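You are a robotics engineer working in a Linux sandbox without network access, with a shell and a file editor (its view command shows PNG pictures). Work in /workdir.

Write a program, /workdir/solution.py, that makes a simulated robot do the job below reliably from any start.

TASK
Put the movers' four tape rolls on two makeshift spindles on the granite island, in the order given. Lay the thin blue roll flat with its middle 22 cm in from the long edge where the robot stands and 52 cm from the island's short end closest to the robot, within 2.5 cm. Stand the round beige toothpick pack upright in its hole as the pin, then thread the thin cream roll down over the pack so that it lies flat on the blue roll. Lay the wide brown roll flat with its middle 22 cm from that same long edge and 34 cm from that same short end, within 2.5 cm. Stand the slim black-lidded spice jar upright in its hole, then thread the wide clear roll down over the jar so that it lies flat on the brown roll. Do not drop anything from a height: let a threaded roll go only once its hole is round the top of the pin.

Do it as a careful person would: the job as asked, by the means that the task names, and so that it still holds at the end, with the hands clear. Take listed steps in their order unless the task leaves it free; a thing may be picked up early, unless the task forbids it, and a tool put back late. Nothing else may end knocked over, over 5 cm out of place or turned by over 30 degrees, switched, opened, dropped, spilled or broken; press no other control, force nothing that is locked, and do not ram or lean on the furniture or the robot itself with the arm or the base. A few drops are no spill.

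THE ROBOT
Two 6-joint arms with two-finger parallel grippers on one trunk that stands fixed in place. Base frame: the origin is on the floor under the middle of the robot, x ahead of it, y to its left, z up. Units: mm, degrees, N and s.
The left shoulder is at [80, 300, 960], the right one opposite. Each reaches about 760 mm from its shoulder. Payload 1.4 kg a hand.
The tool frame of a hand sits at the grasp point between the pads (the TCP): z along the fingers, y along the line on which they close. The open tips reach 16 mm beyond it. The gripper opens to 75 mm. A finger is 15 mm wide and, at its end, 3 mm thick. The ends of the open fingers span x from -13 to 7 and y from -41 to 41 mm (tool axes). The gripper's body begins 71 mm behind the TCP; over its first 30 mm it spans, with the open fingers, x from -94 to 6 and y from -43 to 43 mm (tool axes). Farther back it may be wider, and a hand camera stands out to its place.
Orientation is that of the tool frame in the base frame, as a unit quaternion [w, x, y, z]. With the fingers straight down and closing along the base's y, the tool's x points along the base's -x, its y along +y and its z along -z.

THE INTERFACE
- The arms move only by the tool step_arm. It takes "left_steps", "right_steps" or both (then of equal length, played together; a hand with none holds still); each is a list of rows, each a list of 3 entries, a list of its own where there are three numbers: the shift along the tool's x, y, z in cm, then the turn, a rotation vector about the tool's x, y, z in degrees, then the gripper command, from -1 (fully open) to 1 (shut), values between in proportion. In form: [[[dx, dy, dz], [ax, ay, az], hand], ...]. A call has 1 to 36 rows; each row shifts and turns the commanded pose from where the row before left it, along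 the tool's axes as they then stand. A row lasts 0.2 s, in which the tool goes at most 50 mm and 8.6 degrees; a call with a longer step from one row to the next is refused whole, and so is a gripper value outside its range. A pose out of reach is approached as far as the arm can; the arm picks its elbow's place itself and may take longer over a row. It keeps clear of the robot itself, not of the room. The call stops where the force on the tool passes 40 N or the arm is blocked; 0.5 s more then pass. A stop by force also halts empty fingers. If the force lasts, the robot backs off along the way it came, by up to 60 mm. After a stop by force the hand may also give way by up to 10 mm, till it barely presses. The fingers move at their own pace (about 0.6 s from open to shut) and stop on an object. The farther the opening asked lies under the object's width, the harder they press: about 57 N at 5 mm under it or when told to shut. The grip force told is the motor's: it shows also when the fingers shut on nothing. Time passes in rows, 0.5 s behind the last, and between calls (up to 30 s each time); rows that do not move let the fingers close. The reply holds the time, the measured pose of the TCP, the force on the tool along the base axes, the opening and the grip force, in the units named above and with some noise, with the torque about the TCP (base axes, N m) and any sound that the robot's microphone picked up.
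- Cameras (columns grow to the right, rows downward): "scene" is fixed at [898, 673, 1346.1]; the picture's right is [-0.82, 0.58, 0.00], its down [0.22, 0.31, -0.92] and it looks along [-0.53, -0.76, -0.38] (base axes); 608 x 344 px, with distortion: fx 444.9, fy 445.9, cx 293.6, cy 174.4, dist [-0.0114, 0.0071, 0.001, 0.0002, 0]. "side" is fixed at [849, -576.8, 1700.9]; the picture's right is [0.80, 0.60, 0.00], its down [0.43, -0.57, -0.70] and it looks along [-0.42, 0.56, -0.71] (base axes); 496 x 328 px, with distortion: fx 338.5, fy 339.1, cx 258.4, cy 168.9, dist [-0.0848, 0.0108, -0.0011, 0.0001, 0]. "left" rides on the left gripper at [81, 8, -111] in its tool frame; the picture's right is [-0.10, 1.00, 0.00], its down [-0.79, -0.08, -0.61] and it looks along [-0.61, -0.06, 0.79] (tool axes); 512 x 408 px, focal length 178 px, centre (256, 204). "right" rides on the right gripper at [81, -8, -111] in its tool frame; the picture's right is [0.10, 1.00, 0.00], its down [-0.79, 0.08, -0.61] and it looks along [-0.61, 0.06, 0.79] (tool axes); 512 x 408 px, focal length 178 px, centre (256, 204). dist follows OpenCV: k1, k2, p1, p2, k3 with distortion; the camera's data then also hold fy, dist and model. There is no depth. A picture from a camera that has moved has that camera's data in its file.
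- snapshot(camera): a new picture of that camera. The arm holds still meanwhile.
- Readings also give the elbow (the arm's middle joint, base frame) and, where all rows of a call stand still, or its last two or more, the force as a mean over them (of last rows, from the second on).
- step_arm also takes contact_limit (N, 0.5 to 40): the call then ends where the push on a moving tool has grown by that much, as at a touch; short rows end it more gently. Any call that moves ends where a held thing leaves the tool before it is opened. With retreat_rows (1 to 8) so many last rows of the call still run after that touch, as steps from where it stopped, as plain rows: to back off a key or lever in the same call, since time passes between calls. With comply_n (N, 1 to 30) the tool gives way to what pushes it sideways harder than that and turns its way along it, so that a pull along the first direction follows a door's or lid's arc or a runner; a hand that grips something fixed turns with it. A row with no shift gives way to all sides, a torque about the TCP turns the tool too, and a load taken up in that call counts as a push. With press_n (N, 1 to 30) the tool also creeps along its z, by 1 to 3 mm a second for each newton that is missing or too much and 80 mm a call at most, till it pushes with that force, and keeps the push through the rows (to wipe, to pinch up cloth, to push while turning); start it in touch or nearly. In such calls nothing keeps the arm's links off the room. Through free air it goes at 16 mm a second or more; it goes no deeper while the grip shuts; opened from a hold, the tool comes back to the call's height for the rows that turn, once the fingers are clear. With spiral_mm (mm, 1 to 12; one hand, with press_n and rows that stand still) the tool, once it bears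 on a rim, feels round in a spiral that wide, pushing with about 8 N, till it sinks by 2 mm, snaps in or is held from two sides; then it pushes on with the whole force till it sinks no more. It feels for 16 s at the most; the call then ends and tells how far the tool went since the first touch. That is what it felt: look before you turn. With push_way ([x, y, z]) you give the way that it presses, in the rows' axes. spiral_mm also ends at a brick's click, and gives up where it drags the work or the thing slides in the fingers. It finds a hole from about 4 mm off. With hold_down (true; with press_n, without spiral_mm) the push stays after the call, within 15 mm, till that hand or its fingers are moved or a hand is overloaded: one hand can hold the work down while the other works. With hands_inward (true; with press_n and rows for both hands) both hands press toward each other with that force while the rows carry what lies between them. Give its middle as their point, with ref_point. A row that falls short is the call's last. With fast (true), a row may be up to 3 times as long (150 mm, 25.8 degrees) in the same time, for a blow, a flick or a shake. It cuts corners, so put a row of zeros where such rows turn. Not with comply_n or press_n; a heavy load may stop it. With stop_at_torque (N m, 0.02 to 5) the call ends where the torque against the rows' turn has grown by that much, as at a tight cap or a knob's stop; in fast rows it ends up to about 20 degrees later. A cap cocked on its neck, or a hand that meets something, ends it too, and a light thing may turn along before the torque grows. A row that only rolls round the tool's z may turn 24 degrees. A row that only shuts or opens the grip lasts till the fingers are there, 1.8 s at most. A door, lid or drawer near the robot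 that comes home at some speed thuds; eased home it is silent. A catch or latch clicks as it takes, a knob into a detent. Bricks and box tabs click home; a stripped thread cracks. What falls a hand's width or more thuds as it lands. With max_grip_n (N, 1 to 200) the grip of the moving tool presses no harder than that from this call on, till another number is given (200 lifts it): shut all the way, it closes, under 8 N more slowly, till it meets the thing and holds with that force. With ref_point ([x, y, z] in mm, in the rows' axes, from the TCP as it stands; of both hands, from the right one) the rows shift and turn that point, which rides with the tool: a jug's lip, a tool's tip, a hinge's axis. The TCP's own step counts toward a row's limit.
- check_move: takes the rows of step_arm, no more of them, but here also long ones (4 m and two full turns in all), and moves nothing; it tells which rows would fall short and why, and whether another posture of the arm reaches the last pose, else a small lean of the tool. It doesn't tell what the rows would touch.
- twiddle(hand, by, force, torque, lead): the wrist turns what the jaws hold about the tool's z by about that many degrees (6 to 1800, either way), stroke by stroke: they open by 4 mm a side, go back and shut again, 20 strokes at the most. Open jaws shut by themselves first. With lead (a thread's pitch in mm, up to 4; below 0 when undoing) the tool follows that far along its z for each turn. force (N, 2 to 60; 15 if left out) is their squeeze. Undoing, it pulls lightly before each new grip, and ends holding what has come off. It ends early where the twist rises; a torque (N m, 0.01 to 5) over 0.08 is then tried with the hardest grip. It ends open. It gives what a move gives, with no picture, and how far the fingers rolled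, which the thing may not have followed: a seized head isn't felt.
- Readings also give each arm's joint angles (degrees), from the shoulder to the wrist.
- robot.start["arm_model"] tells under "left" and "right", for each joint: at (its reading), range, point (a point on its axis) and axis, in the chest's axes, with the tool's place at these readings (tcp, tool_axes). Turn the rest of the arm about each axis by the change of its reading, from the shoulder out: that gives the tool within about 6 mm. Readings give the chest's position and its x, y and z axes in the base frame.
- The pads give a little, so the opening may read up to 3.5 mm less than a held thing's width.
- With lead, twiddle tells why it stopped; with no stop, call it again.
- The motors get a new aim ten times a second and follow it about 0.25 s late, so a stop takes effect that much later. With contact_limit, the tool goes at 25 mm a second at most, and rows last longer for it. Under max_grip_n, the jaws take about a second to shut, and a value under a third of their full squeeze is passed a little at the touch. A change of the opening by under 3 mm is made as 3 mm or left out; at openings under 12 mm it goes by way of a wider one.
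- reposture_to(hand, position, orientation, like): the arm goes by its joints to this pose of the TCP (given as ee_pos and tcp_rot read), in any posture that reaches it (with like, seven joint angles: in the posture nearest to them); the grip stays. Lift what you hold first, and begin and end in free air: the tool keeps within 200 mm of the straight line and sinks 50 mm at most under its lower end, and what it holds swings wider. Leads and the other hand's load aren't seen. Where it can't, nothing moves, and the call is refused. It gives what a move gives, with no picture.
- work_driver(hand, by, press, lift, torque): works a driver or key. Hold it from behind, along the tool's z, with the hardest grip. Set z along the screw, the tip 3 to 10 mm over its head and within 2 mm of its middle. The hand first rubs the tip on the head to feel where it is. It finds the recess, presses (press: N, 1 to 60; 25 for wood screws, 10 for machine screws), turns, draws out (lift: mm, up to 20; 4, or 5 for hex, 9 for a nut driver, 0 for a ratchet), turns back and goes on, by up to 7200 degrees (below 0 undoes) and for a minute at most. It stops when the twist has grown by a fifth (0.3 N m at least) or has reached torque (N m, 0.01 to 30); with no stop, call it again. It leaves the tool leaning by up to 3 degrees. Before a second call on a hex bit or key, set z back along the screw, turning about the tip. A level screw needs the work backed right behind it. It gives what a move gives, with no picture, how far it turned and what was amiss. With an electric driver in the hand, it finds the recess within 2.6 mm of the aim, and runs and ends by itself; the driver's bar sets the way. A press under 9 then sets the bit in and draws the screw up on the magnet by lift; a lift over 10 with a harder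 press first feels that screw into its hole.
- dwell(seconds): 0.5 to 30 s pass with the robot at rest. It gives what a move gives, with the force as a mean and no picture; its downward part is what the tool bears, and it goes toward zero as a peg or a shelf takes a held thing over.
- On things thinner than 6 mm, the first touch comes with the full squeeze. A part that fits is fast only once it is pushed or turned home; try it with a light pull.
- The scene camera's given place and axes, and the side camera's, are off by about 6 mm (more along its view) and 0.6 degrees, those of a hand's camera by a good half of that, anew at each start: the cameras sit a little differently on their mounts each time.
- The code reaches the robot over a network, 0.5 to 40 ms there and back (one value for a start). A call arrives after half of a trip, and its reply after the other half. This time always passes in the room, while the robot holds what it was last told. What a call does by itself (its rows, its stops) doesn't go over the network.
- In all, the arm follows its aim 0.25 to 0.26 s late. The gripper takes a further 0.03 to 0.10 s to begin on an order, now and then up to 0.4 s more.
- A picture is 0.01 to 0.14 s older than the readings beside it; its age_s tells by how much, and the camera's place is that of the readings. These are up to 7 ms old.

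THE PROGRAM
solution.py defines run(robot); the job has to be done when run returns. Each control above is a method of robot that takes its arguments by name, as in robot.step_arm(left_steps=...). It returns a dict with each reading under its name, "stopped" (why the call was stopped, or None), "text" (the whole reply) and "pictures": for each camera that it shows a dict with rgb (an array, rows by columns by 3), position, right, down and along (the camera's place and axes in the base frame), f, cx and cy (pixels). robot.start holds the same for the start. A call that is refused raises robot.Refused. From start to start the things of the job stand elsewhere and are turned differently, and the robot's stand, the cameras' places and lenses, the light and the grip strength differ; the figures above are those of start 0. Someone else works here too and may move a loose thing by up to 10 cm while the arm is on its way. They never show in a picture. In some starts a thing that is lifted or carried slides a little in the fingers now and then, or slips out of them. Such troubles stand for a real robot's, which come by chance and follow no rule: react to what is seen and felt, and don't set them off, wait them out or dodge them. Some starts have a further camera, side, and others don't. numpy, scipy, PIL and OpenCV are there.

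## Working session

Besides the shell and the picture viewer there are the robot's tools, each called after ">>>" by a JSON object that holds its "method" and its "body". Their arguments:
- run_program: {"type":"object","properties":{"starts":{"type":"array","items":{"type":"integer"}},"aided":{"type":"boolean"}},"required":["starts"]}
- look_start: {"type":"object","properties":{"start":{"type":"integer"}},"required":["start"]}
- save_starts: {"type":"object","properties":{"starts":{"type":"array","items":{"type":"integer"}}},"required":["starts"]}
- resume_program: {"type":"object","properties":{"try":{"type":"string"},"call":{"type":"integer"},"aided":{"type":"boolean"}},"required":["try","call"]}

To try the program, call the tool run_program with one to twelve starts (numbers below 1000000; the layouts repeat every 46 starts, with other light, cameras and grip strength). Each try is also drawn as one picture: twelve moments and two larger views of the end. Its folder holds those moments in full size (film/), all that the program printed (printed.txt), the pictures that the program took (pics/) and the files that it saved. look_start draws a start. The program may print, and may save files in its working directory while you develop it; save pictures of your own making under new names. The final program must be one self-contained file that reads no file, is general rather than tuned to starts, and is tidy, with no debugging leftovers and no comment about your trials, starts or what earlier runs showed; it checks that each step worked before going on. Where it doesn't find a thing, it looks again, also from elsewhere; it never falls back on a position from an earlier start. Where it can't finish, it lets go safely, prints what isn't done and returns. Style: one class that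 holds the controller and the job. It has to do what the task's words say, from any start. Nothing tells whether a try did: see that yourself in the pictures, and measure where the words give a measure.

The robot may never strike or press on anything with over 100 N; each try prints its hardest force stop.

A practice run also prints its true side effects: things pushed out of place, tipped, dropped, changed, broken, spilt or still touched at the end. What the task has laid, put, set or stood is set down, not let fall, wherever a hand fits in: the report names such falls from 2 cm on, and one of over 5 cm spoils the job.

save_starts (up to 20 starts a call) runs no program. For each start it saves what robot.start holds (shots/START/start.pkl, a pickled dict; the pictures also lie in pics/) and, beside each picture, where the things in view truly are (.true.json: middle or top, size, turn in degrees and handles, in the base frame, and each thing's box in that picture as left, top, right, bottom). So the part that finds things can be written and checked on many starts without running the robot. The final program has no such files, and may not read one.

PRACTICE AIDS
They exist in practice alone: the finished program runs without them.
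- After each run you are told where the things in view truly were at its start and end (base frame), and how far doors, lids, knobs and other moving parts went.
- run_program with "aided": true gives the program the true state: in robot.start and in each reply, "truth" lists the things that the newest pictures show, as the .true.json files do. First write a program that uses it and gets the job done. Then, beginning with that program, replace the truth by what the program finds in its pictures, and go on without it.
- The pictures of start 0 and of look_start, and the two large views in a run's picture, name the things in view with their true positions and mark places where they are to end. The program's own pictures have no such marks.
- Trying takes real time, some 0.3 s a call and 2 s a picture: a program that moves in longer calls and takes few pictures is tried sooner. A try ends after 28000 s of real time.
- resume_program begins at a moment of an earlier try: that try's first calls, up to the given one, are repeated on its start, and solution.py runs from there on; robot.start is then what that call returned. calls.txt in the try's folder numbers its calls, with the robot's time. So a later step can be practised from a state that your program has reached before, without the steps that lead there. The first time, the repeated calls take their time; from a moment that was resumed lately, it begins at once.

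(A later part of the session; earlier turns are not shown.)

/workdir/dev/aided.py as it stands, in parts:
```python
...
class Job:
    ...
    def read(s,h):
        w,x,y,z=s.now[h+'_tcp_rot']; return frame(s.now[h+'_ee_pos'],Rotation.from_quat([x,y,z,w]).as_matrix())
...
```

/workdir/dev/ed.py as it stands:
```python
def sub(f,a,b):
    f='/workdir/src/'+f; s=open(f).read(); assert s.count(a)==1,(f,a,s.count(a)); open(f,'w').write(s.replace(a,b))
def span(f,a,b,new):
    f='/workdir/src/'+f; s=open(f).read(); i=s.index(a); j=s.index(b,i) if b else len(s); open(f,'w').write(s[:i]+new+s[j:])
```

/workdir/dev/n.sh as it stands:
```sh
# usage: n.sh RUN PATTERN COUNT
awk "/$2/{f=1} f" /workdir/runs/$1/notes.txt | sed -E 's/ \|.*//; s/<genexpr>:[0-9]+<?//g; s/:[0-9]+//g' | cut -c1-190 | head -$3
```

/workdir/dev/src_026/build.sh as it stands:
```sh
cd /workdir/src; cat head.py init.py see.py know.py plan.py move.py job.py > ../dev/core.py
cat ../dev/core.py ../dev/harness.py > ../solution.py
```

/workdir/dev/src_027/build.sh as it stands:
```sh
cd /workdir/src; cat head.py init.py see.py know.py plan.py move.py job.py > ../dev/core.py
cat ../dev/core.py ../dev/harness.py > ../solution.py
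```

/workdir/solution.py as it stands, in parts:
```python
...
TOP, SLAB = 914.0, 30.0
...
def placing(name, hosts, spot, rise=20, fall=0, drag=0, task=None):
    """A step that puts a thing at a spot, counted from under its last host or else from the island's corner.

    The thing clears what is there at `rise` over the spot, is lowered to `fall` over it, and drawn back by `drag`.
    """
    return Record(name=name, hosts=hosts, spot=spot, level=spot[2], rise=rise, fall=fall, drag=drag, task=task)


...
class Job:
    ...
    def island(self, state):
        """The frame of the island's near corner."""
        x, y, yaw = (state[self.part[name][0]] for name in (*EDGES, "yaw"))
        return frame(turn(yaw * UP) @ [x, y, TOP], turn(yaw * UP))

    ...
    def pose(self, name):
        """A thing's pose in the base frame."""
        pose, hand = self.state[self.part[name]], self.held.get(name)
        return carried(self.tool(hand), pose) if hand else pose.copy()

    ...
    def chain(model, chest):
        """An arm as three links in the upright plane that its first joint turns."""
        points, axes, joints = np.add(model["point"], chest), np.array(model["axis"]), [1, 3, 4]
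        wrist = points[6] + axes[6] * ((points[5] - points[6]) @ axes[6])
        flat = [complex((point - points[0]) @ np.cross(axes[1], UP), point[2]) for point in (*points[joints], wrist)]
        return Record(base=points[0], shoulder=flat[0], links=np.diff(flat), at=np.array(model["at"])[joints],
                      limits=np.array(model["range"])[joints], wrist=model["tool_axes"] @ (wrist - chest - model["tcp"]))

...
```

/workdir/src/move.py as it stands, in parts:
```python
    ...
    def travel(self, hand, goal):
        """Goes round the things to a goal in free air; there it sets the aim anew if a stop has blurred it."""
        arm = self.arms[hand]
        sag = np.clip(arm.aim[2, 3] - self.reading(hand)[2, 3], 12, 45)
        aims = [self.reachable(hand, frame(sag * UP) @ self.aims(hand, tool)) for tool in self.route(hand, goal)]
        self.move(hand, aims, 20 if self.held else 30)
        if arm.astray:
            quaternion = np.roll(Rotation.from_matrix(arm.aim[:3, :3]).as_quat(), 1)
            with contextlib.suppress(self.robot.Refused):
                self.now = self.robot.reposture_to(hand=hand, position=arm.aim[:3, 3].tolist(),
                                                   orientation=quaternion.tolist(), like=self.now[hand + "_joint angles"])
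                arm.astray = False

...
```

```bash
cd /workdir/runs; grep -H "^Setback" 0{11,15,18,23,24,26}_*/notes.txt | grep -v "get round\|cannot\|no way" | sed 's/\/notes.txt:Setback//' | cut -c1-100
```

```text
011_start12: the place for the jar is not as it was
011_start15: the jar is out of reach or hemmed in
011_start15: the jar is out of reach or hemmed in
011_start15: the jar is out of reach or hemmed in
011_start15: the jar is out of reach or hemmed in
011_start15: the jar is out of reach or hemmed in
011_start15: the jar is out of reach or hemmed in
011_start15: the jar is out of reach or hemmed in
011_start15: the jar is out of reach or hemmed in
011_start15: the jar is out of reach or hemmed in
011_start15: the jar is out of reach or hemmed in
011_start15: the jar is out of reach or hemmed in
011_start15: the jar is out of reach or hemmed in
011_start15: the jar is out of reach or hemmed in
011_start15: the jar is out of reach or hemmed in
011_start15: the jar is out of reach or hemmed in
011_start15: the jar is out of reach or hemmed in
011_start15: the jar is out of reach or hemmed in
011_start15: the jar is out of reach or hemmed in
011_start15: the jar is out of reach or hemmed in
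011_start15: the jar is out of reach or hemmed in
011_start15: the jar is out of reach or hemmed in
011_start15: the jar is out of reach or hemmed in
011_start15: the jar is out of reach or hemmed in
011_start15: the jar is out of reach or hemmed in
011_start15: the jar is out of reach or hemmed in
011_start15: the jar is out of reach or hemmed in
011_start17: the place for the jar is not as it was
011_start17: the place for the jar is not as it was
011_start3: the place for the jar is not as it was
011_start33: right hand out of reach, approached as far as the arm can
011_start33: the place for the jar is not as it was
011_start7: the jar is out of reach or hemmed in
011_start7: the jar is out of reach or hemmed in
011_start7: the jar is out of reach or hemmed in
011_start7: the jar is out of reach or hemmed in
011_start7: the jar is out of reach or hemmed in
011_start7: the jar is out of reach or hemmed in
011_start7: the jar is out of reach or hemmed in
011_start7: the jar is out of reach or hemmed in
011_start7: the jar is out of reach or hemmed in
011_start7: the jar is out of reach or hemmed in
011_start7: the jar is out of reach or hemmed in
011_start7: the jar is out of reach or hemmed in
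011_start7: the jar is out of reach or hemmed in
011_start7: the jar is out of reach or hemmed in
011_start7: the jar is out of reach or hemmed in
011_start7: the jar is out of reach or hemmed in
011_start7: the jar is out of reach or hemmed in
011_start7: the jar is out of reach or hemmed in
011_start7: the jar is out of reach or hemmed in
011_start7: the jar is out of reach or hemmed in
011_start7: the jar is out of reach or hemmed in
011_start7: the jar is out of reach or hemmed in
011_start7: the jar is out of reach or hemmed in
011_start7: the jar is out of reach or hemmed in
011_start7: the jar is out of reach or hemmed in
011_start7: the jar is out of reach or hemmed in
015_start15: the fingers have not caught the jar
015_start15: the jar is out of reach or hemmed in
015_start15: the jar is out of reach or hemmed in
015_start15: the jar is out of reach or hemmed in
015_start15: the jar is out of reach or hemmed in
015_start15: the jar is out of reach or hemmed in
015_start15: the jar is out of reach or hemmed in
015_start15: the jar is out of reach or hemmed in
015_start15: the jar is out of reach or hemmed in
015_start15: the jar is out of reach or hemmed in
015_start15: the jar is out of reach or hemmed in
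015_start15: the jar is out of reach or hemmed in
015_start15: the jar is out of reach or hemmed in
015_start15: the jar is out of reach or hemmed in
015_start15: the jar is out of reach or hemmed in
015_start15: the jar is out of reach or hemmed in
015_start15: the jar is out of reach or hemmed in
015_start15: the jar is out of reach or hemmed in
015_start15: the jar is out of reach or hemmed in
015_start15: the jar is out of reach or hemmed in
015_start15: the jar is out of reach or hemmed in
015_start15: the jar is out of reach or hemmed in
015_start15: the jar is out of reach or hemmed in
015_start15: the jar is out of reach or hemmed in
015_start15: the jar is out of reach or hemmed in
015_start17: the pack is not where it was
015_start17: the pack is out of reach or hemmed in
015_start17: the pack is out of reach or hemmed in
015_start17: the pack is out of reach or hemmed in
015_start17: the pack is out of reach or hemmed in
015_start17: the pack is out of reach or hemmed in
015_start17: the pack is out of reach or hemmed in
015_start17: the pack is out of reach or hemmed in
015_start17: the pack is out of reach or hemmed in
015_start17: the pack is out of reach or hemmed in
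015_start17: the pack is out of reach or hemmed in
015_start17: the pack is out of reach or hemmed in
015_start17: the pack is out of reach or hemmed in
015_start17: the pack is out of reach or hemmed in
015_start17: the pack is out of reach or hemmed in
015_start17: the pack is out of reach or hemmed in
015_start17: the pack is out of reach or hemmed in
015_start17: the pack is out of reach or hemmed in
015_start17: the pack is out of reach or hemmed in
015_start17: the pack is out of reach or hemmed in
015_start17: the pack is out of reach or hemmed in
015_start17: the pack is out of reach or hemmed in
015_start17: the pack is out of reach or hemmed in
015_start17: the pack is out of reach or hemmed in
015_start17: the pack is out of reach or hemmed in
015_start17: the pack is out of reach or hemmed in
015_start17: the pack is out of reach or hemmed in
015_start17: the pack is out of reach or hemmed in
015_start17: the pack is out of reach or hemmed in
015_start23: the brown is not where it was
015_start58: the pack is not where it was
015_start62: the blue is not where it was
015_start7: the pack is not where it was
015_start7: the fingers have not caught the jar
015_start7: the jar is out of reach or hemmed in
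015_start7: the jar is out of reach or hemmed in
015_start7: the jar is out of reach or hemmed in
015_start7: the jar is out of reach or hemmed in
015_start7: the jar is out of reach or hemmed in
015_start7: the jar is out of reach or hemmed in
015_start7: the jar is out of reach or hemmed in
015_start7: the jar is out of reach or hemmed in
015_start7: the jar is out of reach or hemmed in
015_start7: the jar is out of reach or hemmed in
015_start7: the jar is out of reach or hemmed in
015_start7: the jar is out of reach or hemmed in
015_start7: the jar is out of reach or hemmed in
015_start7: the jar is out of reach or hemmed in
015_start7: the jar is out of reach or hemmed in
015_start7: the jar is out of reach or hemmed in
015_start7: the jar is out of reach or hemmed in
015_start7: the jar is out of reach or hemmed in
015_start7: the jar is out of reach or hemmed in
015_start7: the jar is out of reach or hemmed in
015_start7: the jar is out of reach or hemmed in
015_start7: the jar is out of reach or hemmed in
015_start7: the jar is out of reach or hemmed in
018_start15: the blue is not in sight
018_start15: the blue is not in sight
018_start15: the blue is not in sight
018_start15: the blue is not in sight
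018_start15: the blue is not in sight
018_start15: the blue is not in sight
018_start15: the blue is not in sight
018_start15: the blue is not in sight
018_start17: the pack is not where it was
018_start17: the fingers have not caught the pack
018_start17: the fingers have not caught the pack
018_start17: the pack is out of reach or hemmed in
018_start17: the pack is out of reach or hemmed in
018_start17: the pack is out of reach or hemmed in
018_start17: the pack is out of reach or hemmed in
018_start17: the pack is out of reach or hemmed in
018_start17: the pack is out of reach or hemmed in
018_start17: the pack is out of reach or hemmed in
018_start17: the pack is out of reach or hemmed in
018_start17: the pack is out of reach or hemmed in
018_start17: the pack is out of reach or hemmed in
018_start17: the pack is out of reach or hemmed in
018_start17: the pack is out of reach or hemmed in
018_start17: the pack is out of reach or hemmed in
018_start17: the pack is out of reach or hemmed in
018_start17: the pack is out of reach or hemmed in
018_start17: the pack is out of reach or hemmed in
018_start17: the pack is out of reach or hemmed in
018_start17: the pack is out of reach or hemmed in
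018_start17: the pack is out of reach or hemmed in
018_start17: the pack is out of reach or hemmed in
018_start17: the pack is out of reach or hemmed in
018_start17: the pack is out of reach or hemmed in
018_start17: the pack is out of reach or hemmed in
018_start17: the pack is out of reach or hemmed in
018_start17: the pack is out of reach or hemmed in
018_start17: the pack is out of reach or hemmed in
018_start23: the blue is not in sight
018_start23: the blue is not in sight
018_start23: the blue is not in sight
018_start23: the blue is not in sight
018_start23: the blue is not in sight
018_start23: the blue is not in sight
018_start23: the blue is not in sight
018_start23: the blue is not in sight
018_start23: the blue is not in sight
018_start23: the blue is not in sight
018_start23: the blue is not in sight
018_start23: the blue is not in sight
018_start23: the blue is not in sight
018_start23: the blue is not in sight
018_start23: the blue is not in sight
018_start23: the blue is not in sight
018_start7: the brown is not where it was
018_start7: the fingers have not caught the jar
018_start7: the fingers have not caught the jar
018_start7: the fingers have not caught the jar
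018_start7: the fingers have not caught the jar
023_start15: the blue is not where it was
023_start15: the jar is out of reach or hemmed in
023_start15: the jar is out of reach or hemmed in
023_start15: the jar is out of reach or hemmed in
023_start15: the jar is out of reach or hemmed in
023_start15: the jar is out of reach or hemmed in
023_start53: the blue is not where it was
023_start53: left hand out of reach, approached as far as the arm can
023_start53: left hand out of reach, approached as far as the arm can
023_start53: left hand out of reach, approached as far as the arm can
023_start53: left hand out of reach, approached as far as the arm can
023_start53: left hand out of reach, approached as far as the arm can
023_start61: the jar is out of reach or hemmed in
023_start61: the jar is out of reach or hemmed in
023_start61: the jar is out of reach or hemmed in
023_start61: the jar is out of reach or hemmed in
023_start61: the jar is out of reach or hemmed in
023_start7: left hand out of reach, approached as far as the arm can
023_start7: left hand out of reach, approached as far as the arm can
023_start7: the fingers have not caught the jar
024_start47: the brown is not where it was
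024_start48: the clear is not where it was
026_start111: the blue is not where it was
026_start112: the pack is not where it was
026_start114: the pack is not in sight
026_start114: the pack is not in sight
026_start114: the pack is not in sight
026_start117: the blue is not where it was
026_start120: the blue is not where it was
026_start122: the blue is not where it was
```

>>> {"method": "run_program", "body": {"starts": [15,17,53,61], "aided": true}}

```text
start 15: the program ran to its end; ended at 563 s after 553 calls; force stops 0; side effects: none; picture: runs/029_start15/film.png
truly, at the start (base frame, mm): masking tape roll middle [424.0, -304.0, 926.0], turned -177.0 degrees; near corner of the island top [540.0, -200.0, 914.0], turned -90.0 degrees; toothpick pack middle [700.0, -299.0, 947.0], turned -90.0 degrees; masking tape roll middle [582.0, -420.0, 926.0], turned 114.0 degrees; packing tape roll middle [447.0, 59.0, 938.0], turned -141.0 degrees; paprika jar middle [808.0, 113.0, 964.0], turned 86.0 degrees; packing tape roll middle [620.0, 131.0, 938.0], turned -90.0 degrees
truly, at the end (base frame, mm): masking tape roll middle [602.0, -294.0, 926.0], turned -173.0 degrees; near corner of the island top [540.0, -200.0, 914.0], turned -90.0 degrees; toothpick pack middle [604.0, -296.0, 947.0], turned -91.0 degrees; masking tape roll middle [604.0, -294.0, 950.0], turned 89.0 degrees; packing tape roll middle [604.0, -118.0, 938.0], turned -166.0 degrees; paprika jar middle [608.0, -120.0, 964.0], turned 61.0 degrees; packing tape roll middle [606.0, -117.0, 986.0], turned -120.0 degrees
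truly, parts that move: cutlery top drawer slides from 0 (shut) to 430 (open) mm: 0 at the start, 0 to 0 on the way, 0 at the end; cutlery second drawer slides from 0 (shut) to 430 (open) mm: 0 at the start, 0 to 0 on the way, 0 at the end; toddler drawer slides from 0 (shut) to 430 (open) mm: 0 at the start, 0 to 0 on the way, 0 at the end
PICK clear left cost 111
  REPLY 219 {'stopped': None, 'clock': 214.4, 'left hand out of reach, approached as far as the arm can': "row 1 (row 1: the arm can't take that pose from this posture; short by 0.0 mm and 3.0 degrees)"}
PICK clear right cost 86
PICK clear left cost 61 
PICK clear right cost 44
Both spindles are done.
VERDICT mask(2,-4,12) mask(4,-4,36) toot(4,-6,33) pack(4,-8,24) pack(6,-7,72) papr(8,-10,50)

start 17: the program ran to its end; ended at 350 s after 359 calls; force stops 0; side effects: none; picture: runs/029_start17/film.png
truly, at the start (base frame, mm): masking tape roll middle [461.0, -135.0, 926.0], turned -74.0 degrees; near corner of the island top [540.0, 0.0, 914.0], turned -90.0 degrees; toothpick pack middle [736.0, -160.0, 947.0], turned -90.0 degrees; masking tape roll middle [601.0, -283.0, 926.0], turned -174.0 degrees; packing tape roll middle [535.0, 116.0, 938.0], turned -61.0 degrees; paprika jar middle [811.0, 259.0, 964.0], turned -90.0 degrees; packing tape roll middle [659.0, 269.0, 938.0], turned 166.0 degrees; cutlery top drawer middle [599.0, 90.0, 769.0], slid to 0.0 (shut 0.0, open 430.0); toddler drawer middle [597.0, -610.0, 768.0], slid to 0.0 (shut 0.0, open 430.0)
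truly, at the end (base frame, mm): masking tape roll middle [603.0, -90.0, 926.0], turned -76.0 degrees; near corner of the island top [540.0, 0.0, 914.0], turned -90.0 degrees; toothpick pack middle [606.0, -91.0, 947.0], turned -82.0 degrees; masking tape roll middle [603.0, -90.0, 950.0], turned -157.0 degrees; packing tape roll middle [603.0, 89.0, 938.0], turned -60.0 degrees; paprika jar middle [608.0, 86.0, 964.0], turned -107.0 degrees; packing tape roll middle [607.0, 90.0, 986.0], turned 150.0 degrees; drinking glass middle [720.0, -500.0, 969.0], turned -90.0 degrees
truly, parts that move: cutlery top drawer slides from 0 (shut) to 430 (open) mm: 0 at the start, 0 to 0 on the way, 0 at the end; toddler drawer slides from 0 (shut) to 430 (open) mm: 0 at the start, 0 to 0 on the way, 0 at the end; cutlery second drawer slides from 0 (shut) to 430 (open) mm: 0 at the start, 0 to 0 on the way, 0 at the end; wipes tub lid turns from 0 (shut) to 110 (open) degrees: -0 at the start, -0 to -0 on the way, -0 at the end
PICK clear left cost 76 
Both spindles are done.
VERDICT mask(3,0,12) mask(3,0,36) toot(6,-1,33) pack(3,-1,24) pack(7,0,72) papr(8,-4,50)

start 53: the program ran to its end; ended at 494 s after 488 calls; force stops 0; side effects: none; picture: runs/029_start53/film.png
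truly, at the start (base frame, mm): masking tape roll middle [502.0, -157.0, 926.0], turned 6.0 degrees; near corner of the island top [540.0, 0.0, 914.0], turned -90.0 degrees; toothpick pack middle [700.0, -116.0, 947.0], turned -90.0 degrees; masking tape roll middle [614.0, -304.0, 926.0], turned -146.0 degrees; packing tape roll middle [598.0, 192.0, 938.0], turned -91.0 degrees; paprika jar middle [829.0, 267.0, 964.0], turned -116.0 degrees; packing tape roll middle [620.0, 314.0, 938.0], turned -90.0 degrees; cutlery top drawer middle [599.0, 90.0, 769.0], slid to 0.0 (shut 0.0, open 430.0); toddler drawer middle [597.0, -610.0, 768.0], slid to 0.0 (shut 0.0, open 430.0)
truly, at the end (base frame, mm): masking tape roll middle [600.0, -92.0, 926.0], turned 5.0 degrees; near corner of the island top [540.0, 0.0, 914.0], turned -90.0 degrees; toothpick pack middle [603.0, -94.0, 947.0], turned -97.0 degrees; masking tape roll middle [599.0, -95.0, 950.0], turned -123.0 degrees; packing tape roll middle [596.0, 84.0, 938.0], turned -113.0 degrees; paprika jar middle [594.0, 84.0, 964.0], turned -135.0 degrees; packing tape roll middle [591.0, 81.0, 986.0], turned -119.0 degrees; drinking glass middle [720.0, -500.0, 969.0], turned -90.0 degrees
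truly, parts that move: cutlery top drawer slides from 0 (shut) to 430 (open) mm: 0 at the start, 0 to 0 on the way, 0 at the end; toddler drawer slides from 0 (shut) to 430 (open) mm: 0 at the start, 0 to 0 on the way, 0 at the end; wipes tub lid turns from 0 (shut) to 110 (open) degrees: -0 at the start, -0 to -0 on the way, -0 at the end; cutlery second drawer slides from 0 (shut) to 430 (open) mm: 0 at the start, 0 to 0 on the way, 0 at the end
PICK clear left cost 86 
PICK clear left cost 59 
PICK clear left cost 40 
  REPLY 475 {'stopped': None, 'clock': 480.9, 'left hand out of reach, approached as far as the arm can': "row 1 (row 1: the arm can't take that pose from this posture; short by 0.0 mm and 4.0 degrees)"}
Both spindles are done.
VERDICT mask(0,-2,12) mask(-1,-5,36) toot(3,-4,33) pack(-4,-6,24) pack(-9,-9,72) papr(-6,-6,50)

start 61: the program ran to its end; ended at 599 s after 578 calls; force stops 0; side effects: none; picture: runs/029_start61/film.png
truly, at the start (base frame, mm): masking tape roll middle [424.0, -304.0, 926.0], turned -177.0 degrees; near corner of the island top [540.0, -200.0, 914.0], turned -90.0 degrees; toothpick pack middle [700.0, -299.0, 947.0], turned -90.0 degrees; masking tape roll middle [582.0, -420.0, 926.0], turned 114.0 degrees; packing tape roll middle [447.0, 59.0, 938.0], turned -141.0 degrees; paprika jar middle [808.0, 113.0, 964.0], turned 86.0 degrees; packing tape roll middle [620.0, 131.0, 938.0], turned -90.0 degrees
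truly, at the end (base frame, mm): masking tape roll middle [602.0, -297.0, 926.0], turned -171.0 degrees; near corner of the island top [540.0, -200.0, 914.0], turned -90.0 degrees; toothpick pack middle [605.0, -299.0, 947.0], turned -90.0 degrees; masking tape roll middle [602.0, -295.0, 950.0], turned 85.0 degrees; packing tape roll middle [602.0, -118.0, 938.0], turned -167.0 degrees; paprika jar middle [606.0, -121.0, 964.0], turned 70.0 degrees; packing tape roll middle [604.0, -117.0, 986.0], turned -115.0 degrees
truly, parts that move: cutlery top drawer slides from 0 (shut) to 430 (open) mm: 0 at the start, 0 to 0 on the way, 0 at the end; cutlery second drawer slides from 0 (shut) to 430 (open) mm: 0 at the start, 0 to 0 on the way, 0 at the end; toddler drawer slides from 0 (shut) to 430 (open) mm: 0 at the start, 0 to 0 on the way, 0 at the end
PICK clear left cost 111
PICK clear right cost 85
PICK clear left cost 59 
PICK clear right cost 41
Both spindles are done.
VERDICT mask(2,-7,12) mask(2,-5,36) toot(5,-9,33) pack(2,-8,24) pack(4,-7,72) papr(6,-11,50)
```

```bash
cd /workdir/dev; for r in 029_start15 029_start61 029_start53; do echo == $r; sh n.sh $r 'faces aside' 34 | grep -v "look left pick\|jaws" | cut -c1-150; done
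```

```text
== 029_start15
PICK clear left cost 61 tilt 82 off [-43.3  33.6  26.2] at [ 583.5 -106.1  961.8] to [811.9 110.1 940. ] faces aside True t=270.9 call 273
  steer 2 miss[ 0.   0.1 -0.8] ang 0.3 lag[ 3.1 -1.4 -1.2] F[-2.7, 1.9, 2.3] w74.8
  steer 4 miss[-0.4  0.5  0.8] ang 0.7 lag[ 3.5 -0.3 -4.1] F[-3.4, 2.5, 1.3] w74.8
  #54 look left close_in H[-16.8   0.9  13.6  -4.7  -2.1  -1.2] clear[ 2.4  1.1 -0.9]t0
  CLOSE past 13.8 plan 26.2 82.0 true 75.0 82.9
  steer 5 miss[ 0.8 -0.3 -1.3] ang 0.9 lag[ 3.4 -2.4 41.2] F[-0.7, -0.1, -3.6] w49.3
  #55 look left carry H[-17.8   1.2  13.4  -4.2  -2.1  -1.2] clear[1.8 1.7 1. ]t1
  #56 look left  H[-17.8   1.   14.   -4.2  -1.6  -0.9] jar[ 4.4 -2.5  0.1]t0 clear[ 2.9 -0.4  0.9]t11
  steer 4 miss[ 0.6  0.2 -0.1] ang 5.4 lag[ 5.7  0.5 21.4] F[-4.1, 0.4, -0.9] w49.3
  #57 look left lower<hook H[-21.6   1.   14.4  -4.2  -1.7  -0.3] clear[ 1.8 -1.1  1.7]t4
  steer 1 miss[ 0.8 -0.9 -1.8] ang 6.6 lag[ 4.9  1.3 23.2] F[-2.3, -0.6, -1.2] w49.3
  #58 look left lower<hook H[-22.    1.3  14.2  -4.1  -1.8  -0.3] clear[ 2.5 -2.   1.2]t3
  steer 10 miss[-0.5 -0.1  0.3] ang 0.5 lag[ 6.6 -1.8 18.5] F[-1.5, 0.6, -0.3] w49.3
  #59 look left lower<hook H[-16.6   2.3  14.   -4.1  -1.5  -0.2] clear[ 4.4 -3.8 -0.2]t9
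  steer 7 miss[ 0.5 -0.2 -1.8] ang 0.9 lag[ 4.4 -1.4 48.5] F[2.8, -0.3, -3.9] w49.3
  steer 13 miss[-0.5  0.8  1.9] ang 1.2 lag[ 6.6  3.6 32.9] F[5.0, -1.5, -3.2] w49.3
  steer 3 miss[-0.4 -0.5  0. ] ang 1.0 lag[ 8.3 -3.  21.5] F[-3.9, 1.3, -1.1] w49.3
  steer 10 miss[-0.9  0.   0.3] ang 1.0 lag[ 3.  -1.4 34.3] F[5.8, -1.6, 0.8] w49.3
  #60 look left hook<carry H[-14.6   2.3  15.3  -4.1  -1.3  -0.2] jar[ 4.  -0.1 -0.4]t0 clear[ 1.4 -1.5  0.1]t9
  #61 look left  H[-15.7   0.2  13.4  -3.9  -2.5  -0.6] brown[ 2.4  0.2 -0.1]t0 clear[0.6 1.  1.6]t12
  steer 2 miss[-0.8 -0.6 -0.7] ang 1.4 lag[ 5.1 -3.7 13.8] F[-1.9, 2.6, 0.3] w49.3
  #62 look left lower<put H[-16.    0.9  13.9  -4.1  -1.9  -1. ] clear[1.4 0.7 3. ]t10
  steer 8 miss[ 0.2 -0.5  1.8] ang 1.4 lag[ 3.7 -0.4 -1.7] F[-3.1, 3.3, -0.1] w49.3
  #63 look left lower<put H[-16.5   0.4  13.4  -4.3  -1.9  -1.2] clear[2.  0.6 1.3]t8
  RELEASE clear [-167.4 -267.9    7.5] tilt 6.7
  steer 3 miss[-0.4  0.5 -1.9] ang 1.3 lag[ 0.2 -0.   6.3] F[2.3, -3.1, -0.3] w75.1
  #64 look left release<release H[-15.4   0.5  13.3  -4.5  -1.7  -1.4] clear[0.8 2.  0.9]t0
  LIES clear [-169.  -267.1    0.9] False
PICK clear right cost 44 tilt 44 off [-18.2  40.7  43.6] at [ 586.1 -104.   962.9] to [ 466.8 -517.3  914. ] wall aside True t=381.8 call 380
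  #65 look right pick H[ 0.4 -1.1 -4.   2.   1.7 -0.4] clear[1.3 1.4 0.3]t0
== 029_start61
PICK clear left cost 59 tilt 82 off [-43.5  33.3  26.2] at [ 583.1 -100.5  962.8] to [812.1 112.  940. ] faces aside True t=305.4 call 305
  steer 2 miss[ 0.5  0.2 -1.3] ang 0.7 lag[ 1.1 -5.1  0.3] F[-1.6, 2.5, 1.6] w74.7
  steer 4 miss[-0.6 -0.7 -0.4] ang 0.8 lag[ 1.  -2.3 -4.2] F[-4.4, 4.4, 0.3] w74.7
  #54 look left close_in H[-13.6   3.4  14.4  -3.4  -1.5  -1.1] clear[4.3 1.  0.3]t0
  CLOSE past 14.8 plan 26.2 82.0 true 73.5 82.4
  steer 5 miss[ 0.4 -0.9  0.2] ang 0.5 lag[ 0.8 -2.3 37.6] F[2.7, -2.4, -3.6] w49.0
  #55 look left carry H[-14.    3.3  13.9  -3.3  -1.5  -1. ] clear[3.7 1.4 1.3]t1
  #56 look left  H[-18.2   2.6  12.   -3.4  -1.2  -0.7] jar[ 4.5 -0.5 -0. ]t0 clear[ 5.6  0.2 -1.1]t13
  steer 3 miss[-1.8  0.7 -0.6] ang 2.8 lag[ 4.5  0.9 18.4] F[-8.7, 1.3, -1.8] w49.0
  #57 look left lower<hook H[-21.9   3.   14.1  -3.5  -1.1  -0.6] clear[ 4.6 -0.2  1.1]t6
  steer 7 miss[ 0.8 -0.4 -1.8] ang 4.3 lag[ 0.6  1.3 30.1] F[1.5, 0.2, -3.2] w49.0
  #58 look left lower<hook H[-22.5   3.2  13.3  -3.4  -1.2  -0.5] clear[ 3.8 -0.7  0.5]t4
  steer 13 miss[-0.1  0.1 -2. ] ang 0.3 lag[ 4.1 -1.9 24.9] F[1.1, -0.4, -2.4] w49.0
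  #59 look left lower<hook H[-16.4   3.7  13.9  -3.4  -1.   -0.4] clear[ 4.8 -1.5 -0.4]t8
  steer 4 miss[ 0.8 -0.2  0.6] ang 0.5 lag[ 2.7 -2.  45.1] F[4.2, -0.6, -4.1] w49.0
  #60 look left lower<hook H[-15.8   3.5  14.2  -3.4  -0.9  -0.2] clear[ 5.  -0.8 -0.2]t8
  steer 2 miss[-0.3 -0.1 -1.2] ang 0.2 lag[ 3.4 -1.4 48.9] F[0.5, 0.0, -4.5] w49.0
  steer 12 miss[-1.6  0.4  0.2] ang 1.6 lag[ 3.3  4.8 34.2] F[6.1, -1.5, -2.6] w49.0
  steer 4 miss[-0.9 -0.6 -1.2] ang 0.8 lag[ 7.3 -0.9 21. ] F[-4.4, 0.2, -0.7] w49.0
  steer 6 miss[ 0.5 -0.5 -1.2] ang 0.4 lag[-0.2 -0.1 42.6] F[0.0, 0.9, -3.8] w49.0
  #61 look left hook<carry H[-13.6   3.5  14.8  -3.4  -0.7  -0. ] jar[ 3.7  0.6 -0.4]t0 clear[ 3.6 -1.2 -1.9]t7
  #62 look left  H[-13.    0.9  13.1  -3.4  -2.   -0.6] brown[ 4.7  0.7 -0.2]t0 clear[3.6 0.8 0.9]t11
  steer 3 miss[ 0.4 -0.6 -1.3] ang 1.3 lag[ 3.3 -2.7 14.4] F[-2.6, 1.4, -1.0] w49.0
  #63 look left lower<put H[-15.    0.4  13.8  -3.7  -1.8  -0.7] clear[3.8 1.2 1.7]t9
  steer 4 miss[ 0.1 -0.8  2. ] ang 1.0 lag[3.4 0.2 9.3] F[0.9, -1.0, 1.3] w49.0
  #64 look left lower<put H[-15.    0.1  13.1  -3.8  -1.8  -0.9] clear[3.7 1.6 0.9]t8
  RELEASE clear [-161.3 -264.3    7.1] tilt 7.1
  steer 2 miss[1.  0.1 0.6] ang 1.1 lag[-1.   3.1  6.7] F[3.2, -4.3, -1.1] w75.0
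  #65 look left release<release H[-13.7   0.9  13.6  -4.1  -1.5  -1.2] clear[3.3 1.4 0.6]t0
  LIES clear [-162.8 -263.8    0.6] False
== 029_start53
PICK clear left cost 59 tilt 82 off [-50.8  20.7  26.2] at [571.2  91.6 961. ] to [831.2 263.2 940. ] faces aside True t=236.2 call 235
  steer 4 miss[-0.5  0.4 -0.5] ang 0.4 lag[-0.8  0.3 -3.9] F[0.1, -1.5, 2.3] w75.0
  steer 4 miss[0.  0.5 1.4] ang 0.4 lag[ 2.  -1.7 -3.3] F[-3.0, 1.0, 1.0] w75.0
  #46 look left close_in H[-14.4  -0.4  15.7  -3.5   0.2   1.4] clear[ 2.  -1.5  0.6]t0
  CLOSE past 15.2 plan 26.2 82.0 true 76.7 82.1
  steer 4 miss[ 1.  -0.6 -1.6] ang 0.5 lag[ 4.1 -1.4 31.6] F[-0.8, 0.5, -3.4] w49.0
  #47 look left carry H[-14.6  -0.5  15.   -3.2   0.1   1.5] clear[ 6.4 -0.5  2. ]t3
  #48 look left  H[-13.2  -2.6  13.3  -3.1   0.5   1.7] jar[ 2.8 -2.7 -0.1]t0 clear[ 5.  -1.9  0.2]t14
  steer 9 miss[-0.1  0.4 -6.1] ang 1.0 lag[-0.3  1.2 39.8] F[5.2, 0.3, -2.6] w49.0
  #49 look left lower<hook H[-13.7  -2.3  13.2  -3.1   0.7   1.8] clear[ 3.4 -1.5  0.6]t10
  steer 10 miss[ 0.1 -0.3  0.3] ang 0.5 lag[ 4.1  1.  16.2] F[-0.1, -1.2, 1.1] w49.0
  #50 look left lower<hook H[-11.7  -1.5  14.2  -3.1   0.7   1.8] clear[ 3.6 -2.4 -0.2]t9
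  steer 6 miss[ 0.2 -1.  -1.2] ang 1.1 lag[ 3.9  2.4 45.9] F[3.0, 0.6, -2.5] w49.0
  steer 12 miss[-0.8 -0.4  0.8] ang 1.4 lag[ 1.6  6.8 33. ] F[6.6, -0.3, -2.4] w49.0
  steer 4 miss[ 0.1 -0.3  1.7] ang 0.4 lag[ 4.5 -0.6 19.3] F[-4.2, -0.4, -1.3] w49.0
  steer 11 miss[-0.7 -0.3  2.8] ang 0.2 lag[ 1.  -0.  28.9] F[4.9, -0.1, -1.2] w48.7
  #51 look left hook<carry H[-10.8  -0.8  14.3  -2.6   0.6   2. ] jar[ 3.1 -2.8 -0.4]t0 clear[ 3.3 -2.7  0.3]t8
  #52 look left  H[-11.3  -1.5  14.9  -3.2  -0.    1.3] brown[ 2.2 -2.6 -0.3]t0 clear[ 3.5 -2.2  0.4]t11
  steer 2 miss[-0.3  0.5 -1.2] ang 1.2 lag[ 4.3 -2.5 12.8] F[1.3, 0.1, 0.8] w48.7
  #53 look left lower<put H[-12.7  -1.7  15.2  -3.4   0.    1.2] clear[ 3.1 -1.7  0.5]t10
  steer 2 miss[ 0.2 -0.7  1.7] ang 0.9 lag[ 4.4 -1.  11.5] F[0.4, 0.6, 0.9] w48.7
  #54 look left lower<put H[-12.8  -1.4  14.8  -3.6   0.1   1.3] clear[ 2.7 -1.5  0. ]t9
  RELEASE clear [-189.8 -213.     7.3] tilt 8.6
  steer 4 miss[-1.2  0.6  0.1] ang 0.9 lag[-0.1 -0.2 -0.9] F[0.7, -0.3, -1.2] w74.7
  #55 look left release<release H[-12.6  -0.9  14.5  -3.6  -0.    1. ] clear[ 4.  -3.  -0.4]t0
  LIES clear [-192.4 -212.2   -0.4] False
PICK clear left cost 40 tilt 44 off [-19.4 -40.1  43.6] at [574.2  90.9 961.6] to [465.6 -17.7 914. ] wall aside True t=342.8 call 339
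  steer 6 miss[-0.2 -0.   1.4] ang 0.6 lag[-0.8  1.5  4.9] F[2.4, -1.7, -0.6] w45.9
```

```bash
cd /workdir/src; export OMP_NUM_THREADS=1; PYTHONPATH=../dev python - <<'E'
from ed import *
sub('move.py','[2, 3], 12, 45)','[2, 3], 12, 50)')
E
cp -r /workdir/src /workdir/dev/src_029; cd ../dev; cat > inject_pack.py <<'E'

class Dev(Dev):
    stage = 0
    def choose(s, step):
        if step.name == 'pack' and s.stage == 0:
            s.stage = 1
            p = s.pose('pack')[:3]; base = s.arms['right'].chain.base
            y = p[1] - 10; q = np.array([base[0] + np.sqrt(733 ** 2 - (y - base[1]) ** 2), y, TOP])
            return s.plan([placing('pack', (), (np.linalg.inv(s.island(s.state)) @ np.r_[q, 1])[:3] * [1, 1, 0])], ['right'])
        return super().choose(step)
    def plan(s, steps, *a):
        p = super().plan(steps, *a)
        if s.stage == 1 and steps[0].task and p.name == 'pack': p.cost += 300
        return p
    def hook(s, noose):
        s.stage = 2; super().hook(noose)
    def done(s, name):
        return super().done(name)
E
sh ../src/build.sh; cat inject_pack.py >> ../solution.py; python -c "import ast;ast.parse(open('../solution.py').read())"
```

```text
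(no output)
```

>>> {"method": "run_program", "body": {"starts": [144,155,156,162], "aided": true}}

```text
start 144: the program ran to its end; ended at 321 s after 323 calls; force stops 0; side effects: none; picture: runs/030_start144/film.png
truly, at the start (base frame, mm): masking tape roll middle [455.0, -253.0, 926.0], turned 48.0 degrees; near corner of the island top [540.0, 0.0, 914.0], turned -90.0 degrees; toothpick pack middle [700.0, -217.0, 947.0], turned -90.0 degrees; masking tape roll middle [620.0, -327.0, 926.0], turned -90.0 degrees; packing tape roll middle [473.0, 95.0, 938.0], turned -73.0 degrees; paprika jar middle [726.0, 96.0, 964.0], turned 65.0 degrees; packing tape roll middle [632.0, 286.0, 938.0], turned 136.0 degrees; cutlery top drawer middle [599.0, 90.0, 769.0], slid to 0.0 (shut 0.0, open 430.0); toddler drawer middle [597.0, -610.0, 768.0], slid to 0.0 (shut 0.0, open 430.0)
truly, at the end (base frame, mm): masking tape roll middle [603.0, -92.0, 926.0], turned 61.0 degrees; near corner of the island top [540.0, 0.0, 914.0], turned -90.0 degrees; toothpick pack middle [607.0, -95.0, 947.0], turned -78.0 degrees; masking tape roll middle [605.0, -91.0, 950.0], turned -70.0 degrees; packing tape roll middle [605.0, 88.0, 938.0], turned -69.0 degrees; paprika jar middle [607.0, 86.0, 964.0], turned 80.0 degrees; packing tape roll middle [607.0, 83.0, 986.0], turned 114.0 degrees; drinking glass middle [720.0, -500.0, 969.0], turned -90.0 degrees
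truly, parts that move: cutlery top drawer slides from 0 (shut) to 430 (open) mm: 0 at the start, 0 to 0 on the way, 0 at the end; toddler drawer slides from 0 (shut) to 430 (open) mm: 0 at the start, 0 to 0 on the way, 0 at the end; cutlery second drawer slides from 0 (shut) to 430 (open) mm: 0 at the start, 0 to 0 on the way, 0 at the end; wipes tub lid turns from 0 (shut) to 110 (open) degrees: -0 at the start, -0 to -0 on the way, -0 at the end
PICK pack right cost 79 
Both spindles are done.
VERDICT mask(3,-2,12) mask(5,-1,36) toot(7,-5,33) pack(5,-2,24) pack(7,-7,72) papr(7,-4,50)

start 155: the program ran to its end; ended at 521 s after 523 calls; force stops 0; side effects: none; picture: runs/030_start155/film.png
truly, at the start (base frame, mm): masking tape roll middle [461.0, -135.0, 926.0], turned -74.0 degrees; near corner of the island top [540.0, 0.0, 914.0], turned -90.0 degrees; toothpick pack middle [736.0, -160.0, 947.0], turned -90.0 degrees; masking tape roll middle [601.0, -283.0, 926.0], turned -174.0 degrees; packing tape roll middle [535.0, 116.0, 938.0], turned -61.0 degrees; paprika jar middle [811.0, 259.0, 964.0], turned -90.0 degrees; packing tape roll middle [659.0, 269.0, 938.0], turned 166.0 degrees; cutlery top drawer middle [599.0, 90.0, 769.0], slid to 0.0 (shut 0.0, open 430.0); toddler drawer middle [597.0, -610.0, 768.0], slid to 0.0 (shut 0.0, open 430.0)
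truly, at the end (base frame, mm): masking tape roll middle [603.0, -91.0, 926.0], turned -72.0 degrees; near corner of the island top [540.0, 0.0, 914.0], turned -90.0 degrees; toothpick pack middle [607.0, -94.0, 947.0], turned -79.0 degrees; masking tape roll middle [605.0, -90.0, 950.0], turned -155.0 degrees; packing tape roll middle [602.0, 88.0, 938.0], turned -58.0 degrees; paprika jar middle [601.0, 89.0, 964.0], turned -108.0 degrees; packing tape roll middle [601.0, 92.0, 986.0], turned 156.0 degrees; drinking glass middle [720.0, -500.0, 969.0], turned -90.0 degrees
truly, parts that move: cutlery top drawer slides from 0 (shut) to 430 (open) mm: 0 at the start, 0 to 0 on the way, 0 at the end; toddler drawer slides from 0 (shut) to 430 (open) mm: 0 at the start, 0 to 0 on the way, 0 at the end; cutlery second drawer slides from 0 (shut) to 430 (open) mm: 0 at the start, 0 to 0 on the way, 0 at the end; wipes tub lid turns from 0 (shut) to 110 (open) degrees: -0 at the start, -0 to -0 on the way, -0 at the end
PICK pack right cost 97 
Setback: the fingers do not get round the pack
PICK clear left cost 67 
PICK clear left cost 42 
PICK clear left cost 38 
Both spindles are done.
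VERDICT mask(3,-1,12) mask(5,0,36) toot(7,-4,33) pack(2,-2,24) pack(1,2,72) papr(1,-1,50)

start 156: the program ran to its end; ended at 339 s after 338 calls; force stops 0; side effects: none; picture: runs/030_start156/film.png
truly, at the start (base frame, mm): masking tape roll middle [519.0, -146.0, 926.0], turned -85.0 degrees; near corner of the island top [540.0, -50.0, 914.0], turned -90.0 degrees; toothpick pack middle [735.0, -210.0, 947.0], turned -90.0 degrees; masking tape roll middle [655.0, -320.0, 926.0], turned -90.0 degrees; packing tape roll middle [484.0, 174.0, 938.0], turned -104.0 degrees; paprika jar middle [714.0, 41.0, 964.0], turned 92.0 degrees; packing tape roll middle [643.0, 248.0, 938.0], turned -150.0 degrees; cutlery top drawer middle [599.0, 40.0, 769.0], slid to 0.0 (shut 0.0, open 430.0)
truly, at the end (base frame, mm): masking tape roll middle [602.0, -144.0, 926.0], turned -86.0 degrees; near corner of the island top [540.0, -50.0, 914.0], turned -90.0 degrees; toothpick pack middle [605.0, -146.0, 947.0], turned -81.0 degrees; masking tape roll middle [605.0, -144.0, 950.0], turned -78.0 degrees; packing tape roll middle [603.0, 37.0, 938.0], turned -115.0 degrees; paprika jar middle [606.0, 35.0, 964.0], turned 108.0 degrees; packing tape roll middle [603.0, 33.0, 986.0], turned -180.0 degrees; drinking glass middle [720.0, -550.0, 969.0], turned -90.0 degrees
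truly, parts that move: cutlery top drawer slides from 0 (shut) to 430 (open) mm: 0 at the start, 0 to 0 on the way, 0 at the end; cutlery second drawer slides from 0 (shut) to 430 (open) mm: 0 at the start, 0 to 0 on the way, 0 at the end; wipes tub lid turns from 0 (shut) to 110 (open) degrees: -0 at the start, -0 to -0 on the way, -0 at the end; toddler drawer slides from 0 (shut) to 430 (open) mm: 0 at the start, 0 to 0 on the way, 0 at the end
PICK pack right cost 97 
Setback: the fingers do not get round the pack
Both spindles are done.
VERDICT mask(2,-4,12) mask(5,-4,36) toot(5,-6,33) pack(3,-3,24) pack(3,-7,72) papr(6,-5,50)

start 162: the program ran to its end; ended at 474 s after 461 calls; force stops 0; side effects: none; picture: runs/030_start162/film.png
truly, at the start (base frame, mm): masking tape roll middle [514.0, -197.0, 926.0], turned 37.0 degrees; near corner of the island top [540.0, -50.0, 914.0], turned -90.0 degrees; toothpick pack middle [730.0, -210.0, 947.0], turned -90.0 degrees; masking tape roll middle [650.0, -320.0, 926.0], turned -90.0 degrees; packing tape roll middle [430.0, 95.0, 938.0], turned 165.0 degrees; paprika jar middle [745.0, 44.0, 964.0], turned 32.0 degrees; packing tape roll middle [651.0, 247.0, 938.0], turned 178.0 degrees; cutlery top drawer middle [599.0, 40.0, 769.0], slid to 0.0 (shut 0.0, open 430.0)
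truly, at the end (base frame, mm): masking tape roll middle [605.0, -145.0, 926.0], turned 37.0 degrees; near corner of the island top [540.0, -50.0, 914.0], turned -90.0 degrees; toothpick pack middle [609.0, -147.0, 947.0], turned -82.0 degrees; masking tape roll middle [606.0, -145.0, 950.0], turned -66.0 degrees; packing tape roll middle [603.0, 32.0, 938.0], turned 167.0 degrees; paprika jar middle [607.0, 29.0, 964.0], turned 36.0 degrees; packing tape roll middle [651.0, 247.0, 938.0], turned 178.0 degrees; drinking glass middle [720.0, -550.0, 969.0], turned -90.0 degrees
truly, parts that move: cutlery top drawer slides from 0 (shut) to 430 (open) mm: 0 at the start, 0 to 0 on the way, 0 at the end; wipes tub lid turns from 0 (shut) to 110 (open) degrees: -0 at the start, -0 to -0 on the way, -0 at the end; toddler drawer slides from 0 (shut) to 430 (open) mm: 0 at the start, 0 to 0 on the way, 0 at the end
PICK pack right cost 66 
Setback: the pack cannot be put down as it is held
  REPLY 264 {'stopped': None, 'clock': 266.3, 'left hand out of reach, approached as far as the arm can': "row 1 (row 1: the arm can't take that pose from this posture; short by 0.0 mm and 4.0 degrees)"}
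Setback: the clear is not in sight
Setback: the clear is not in sight
Setback: the clear is not in sight
Setback: the clear is not in sight
Setback: the clear is not in sight
Stopped: the clear is not in sight
Not done: thread the clear roll over the jar
VERDICT mask(5,-5,12) mask(6,-5,36) toot(9,-7,33) pack(3,-8,24) pack(51,207,24) papr(7,-11,50)
```

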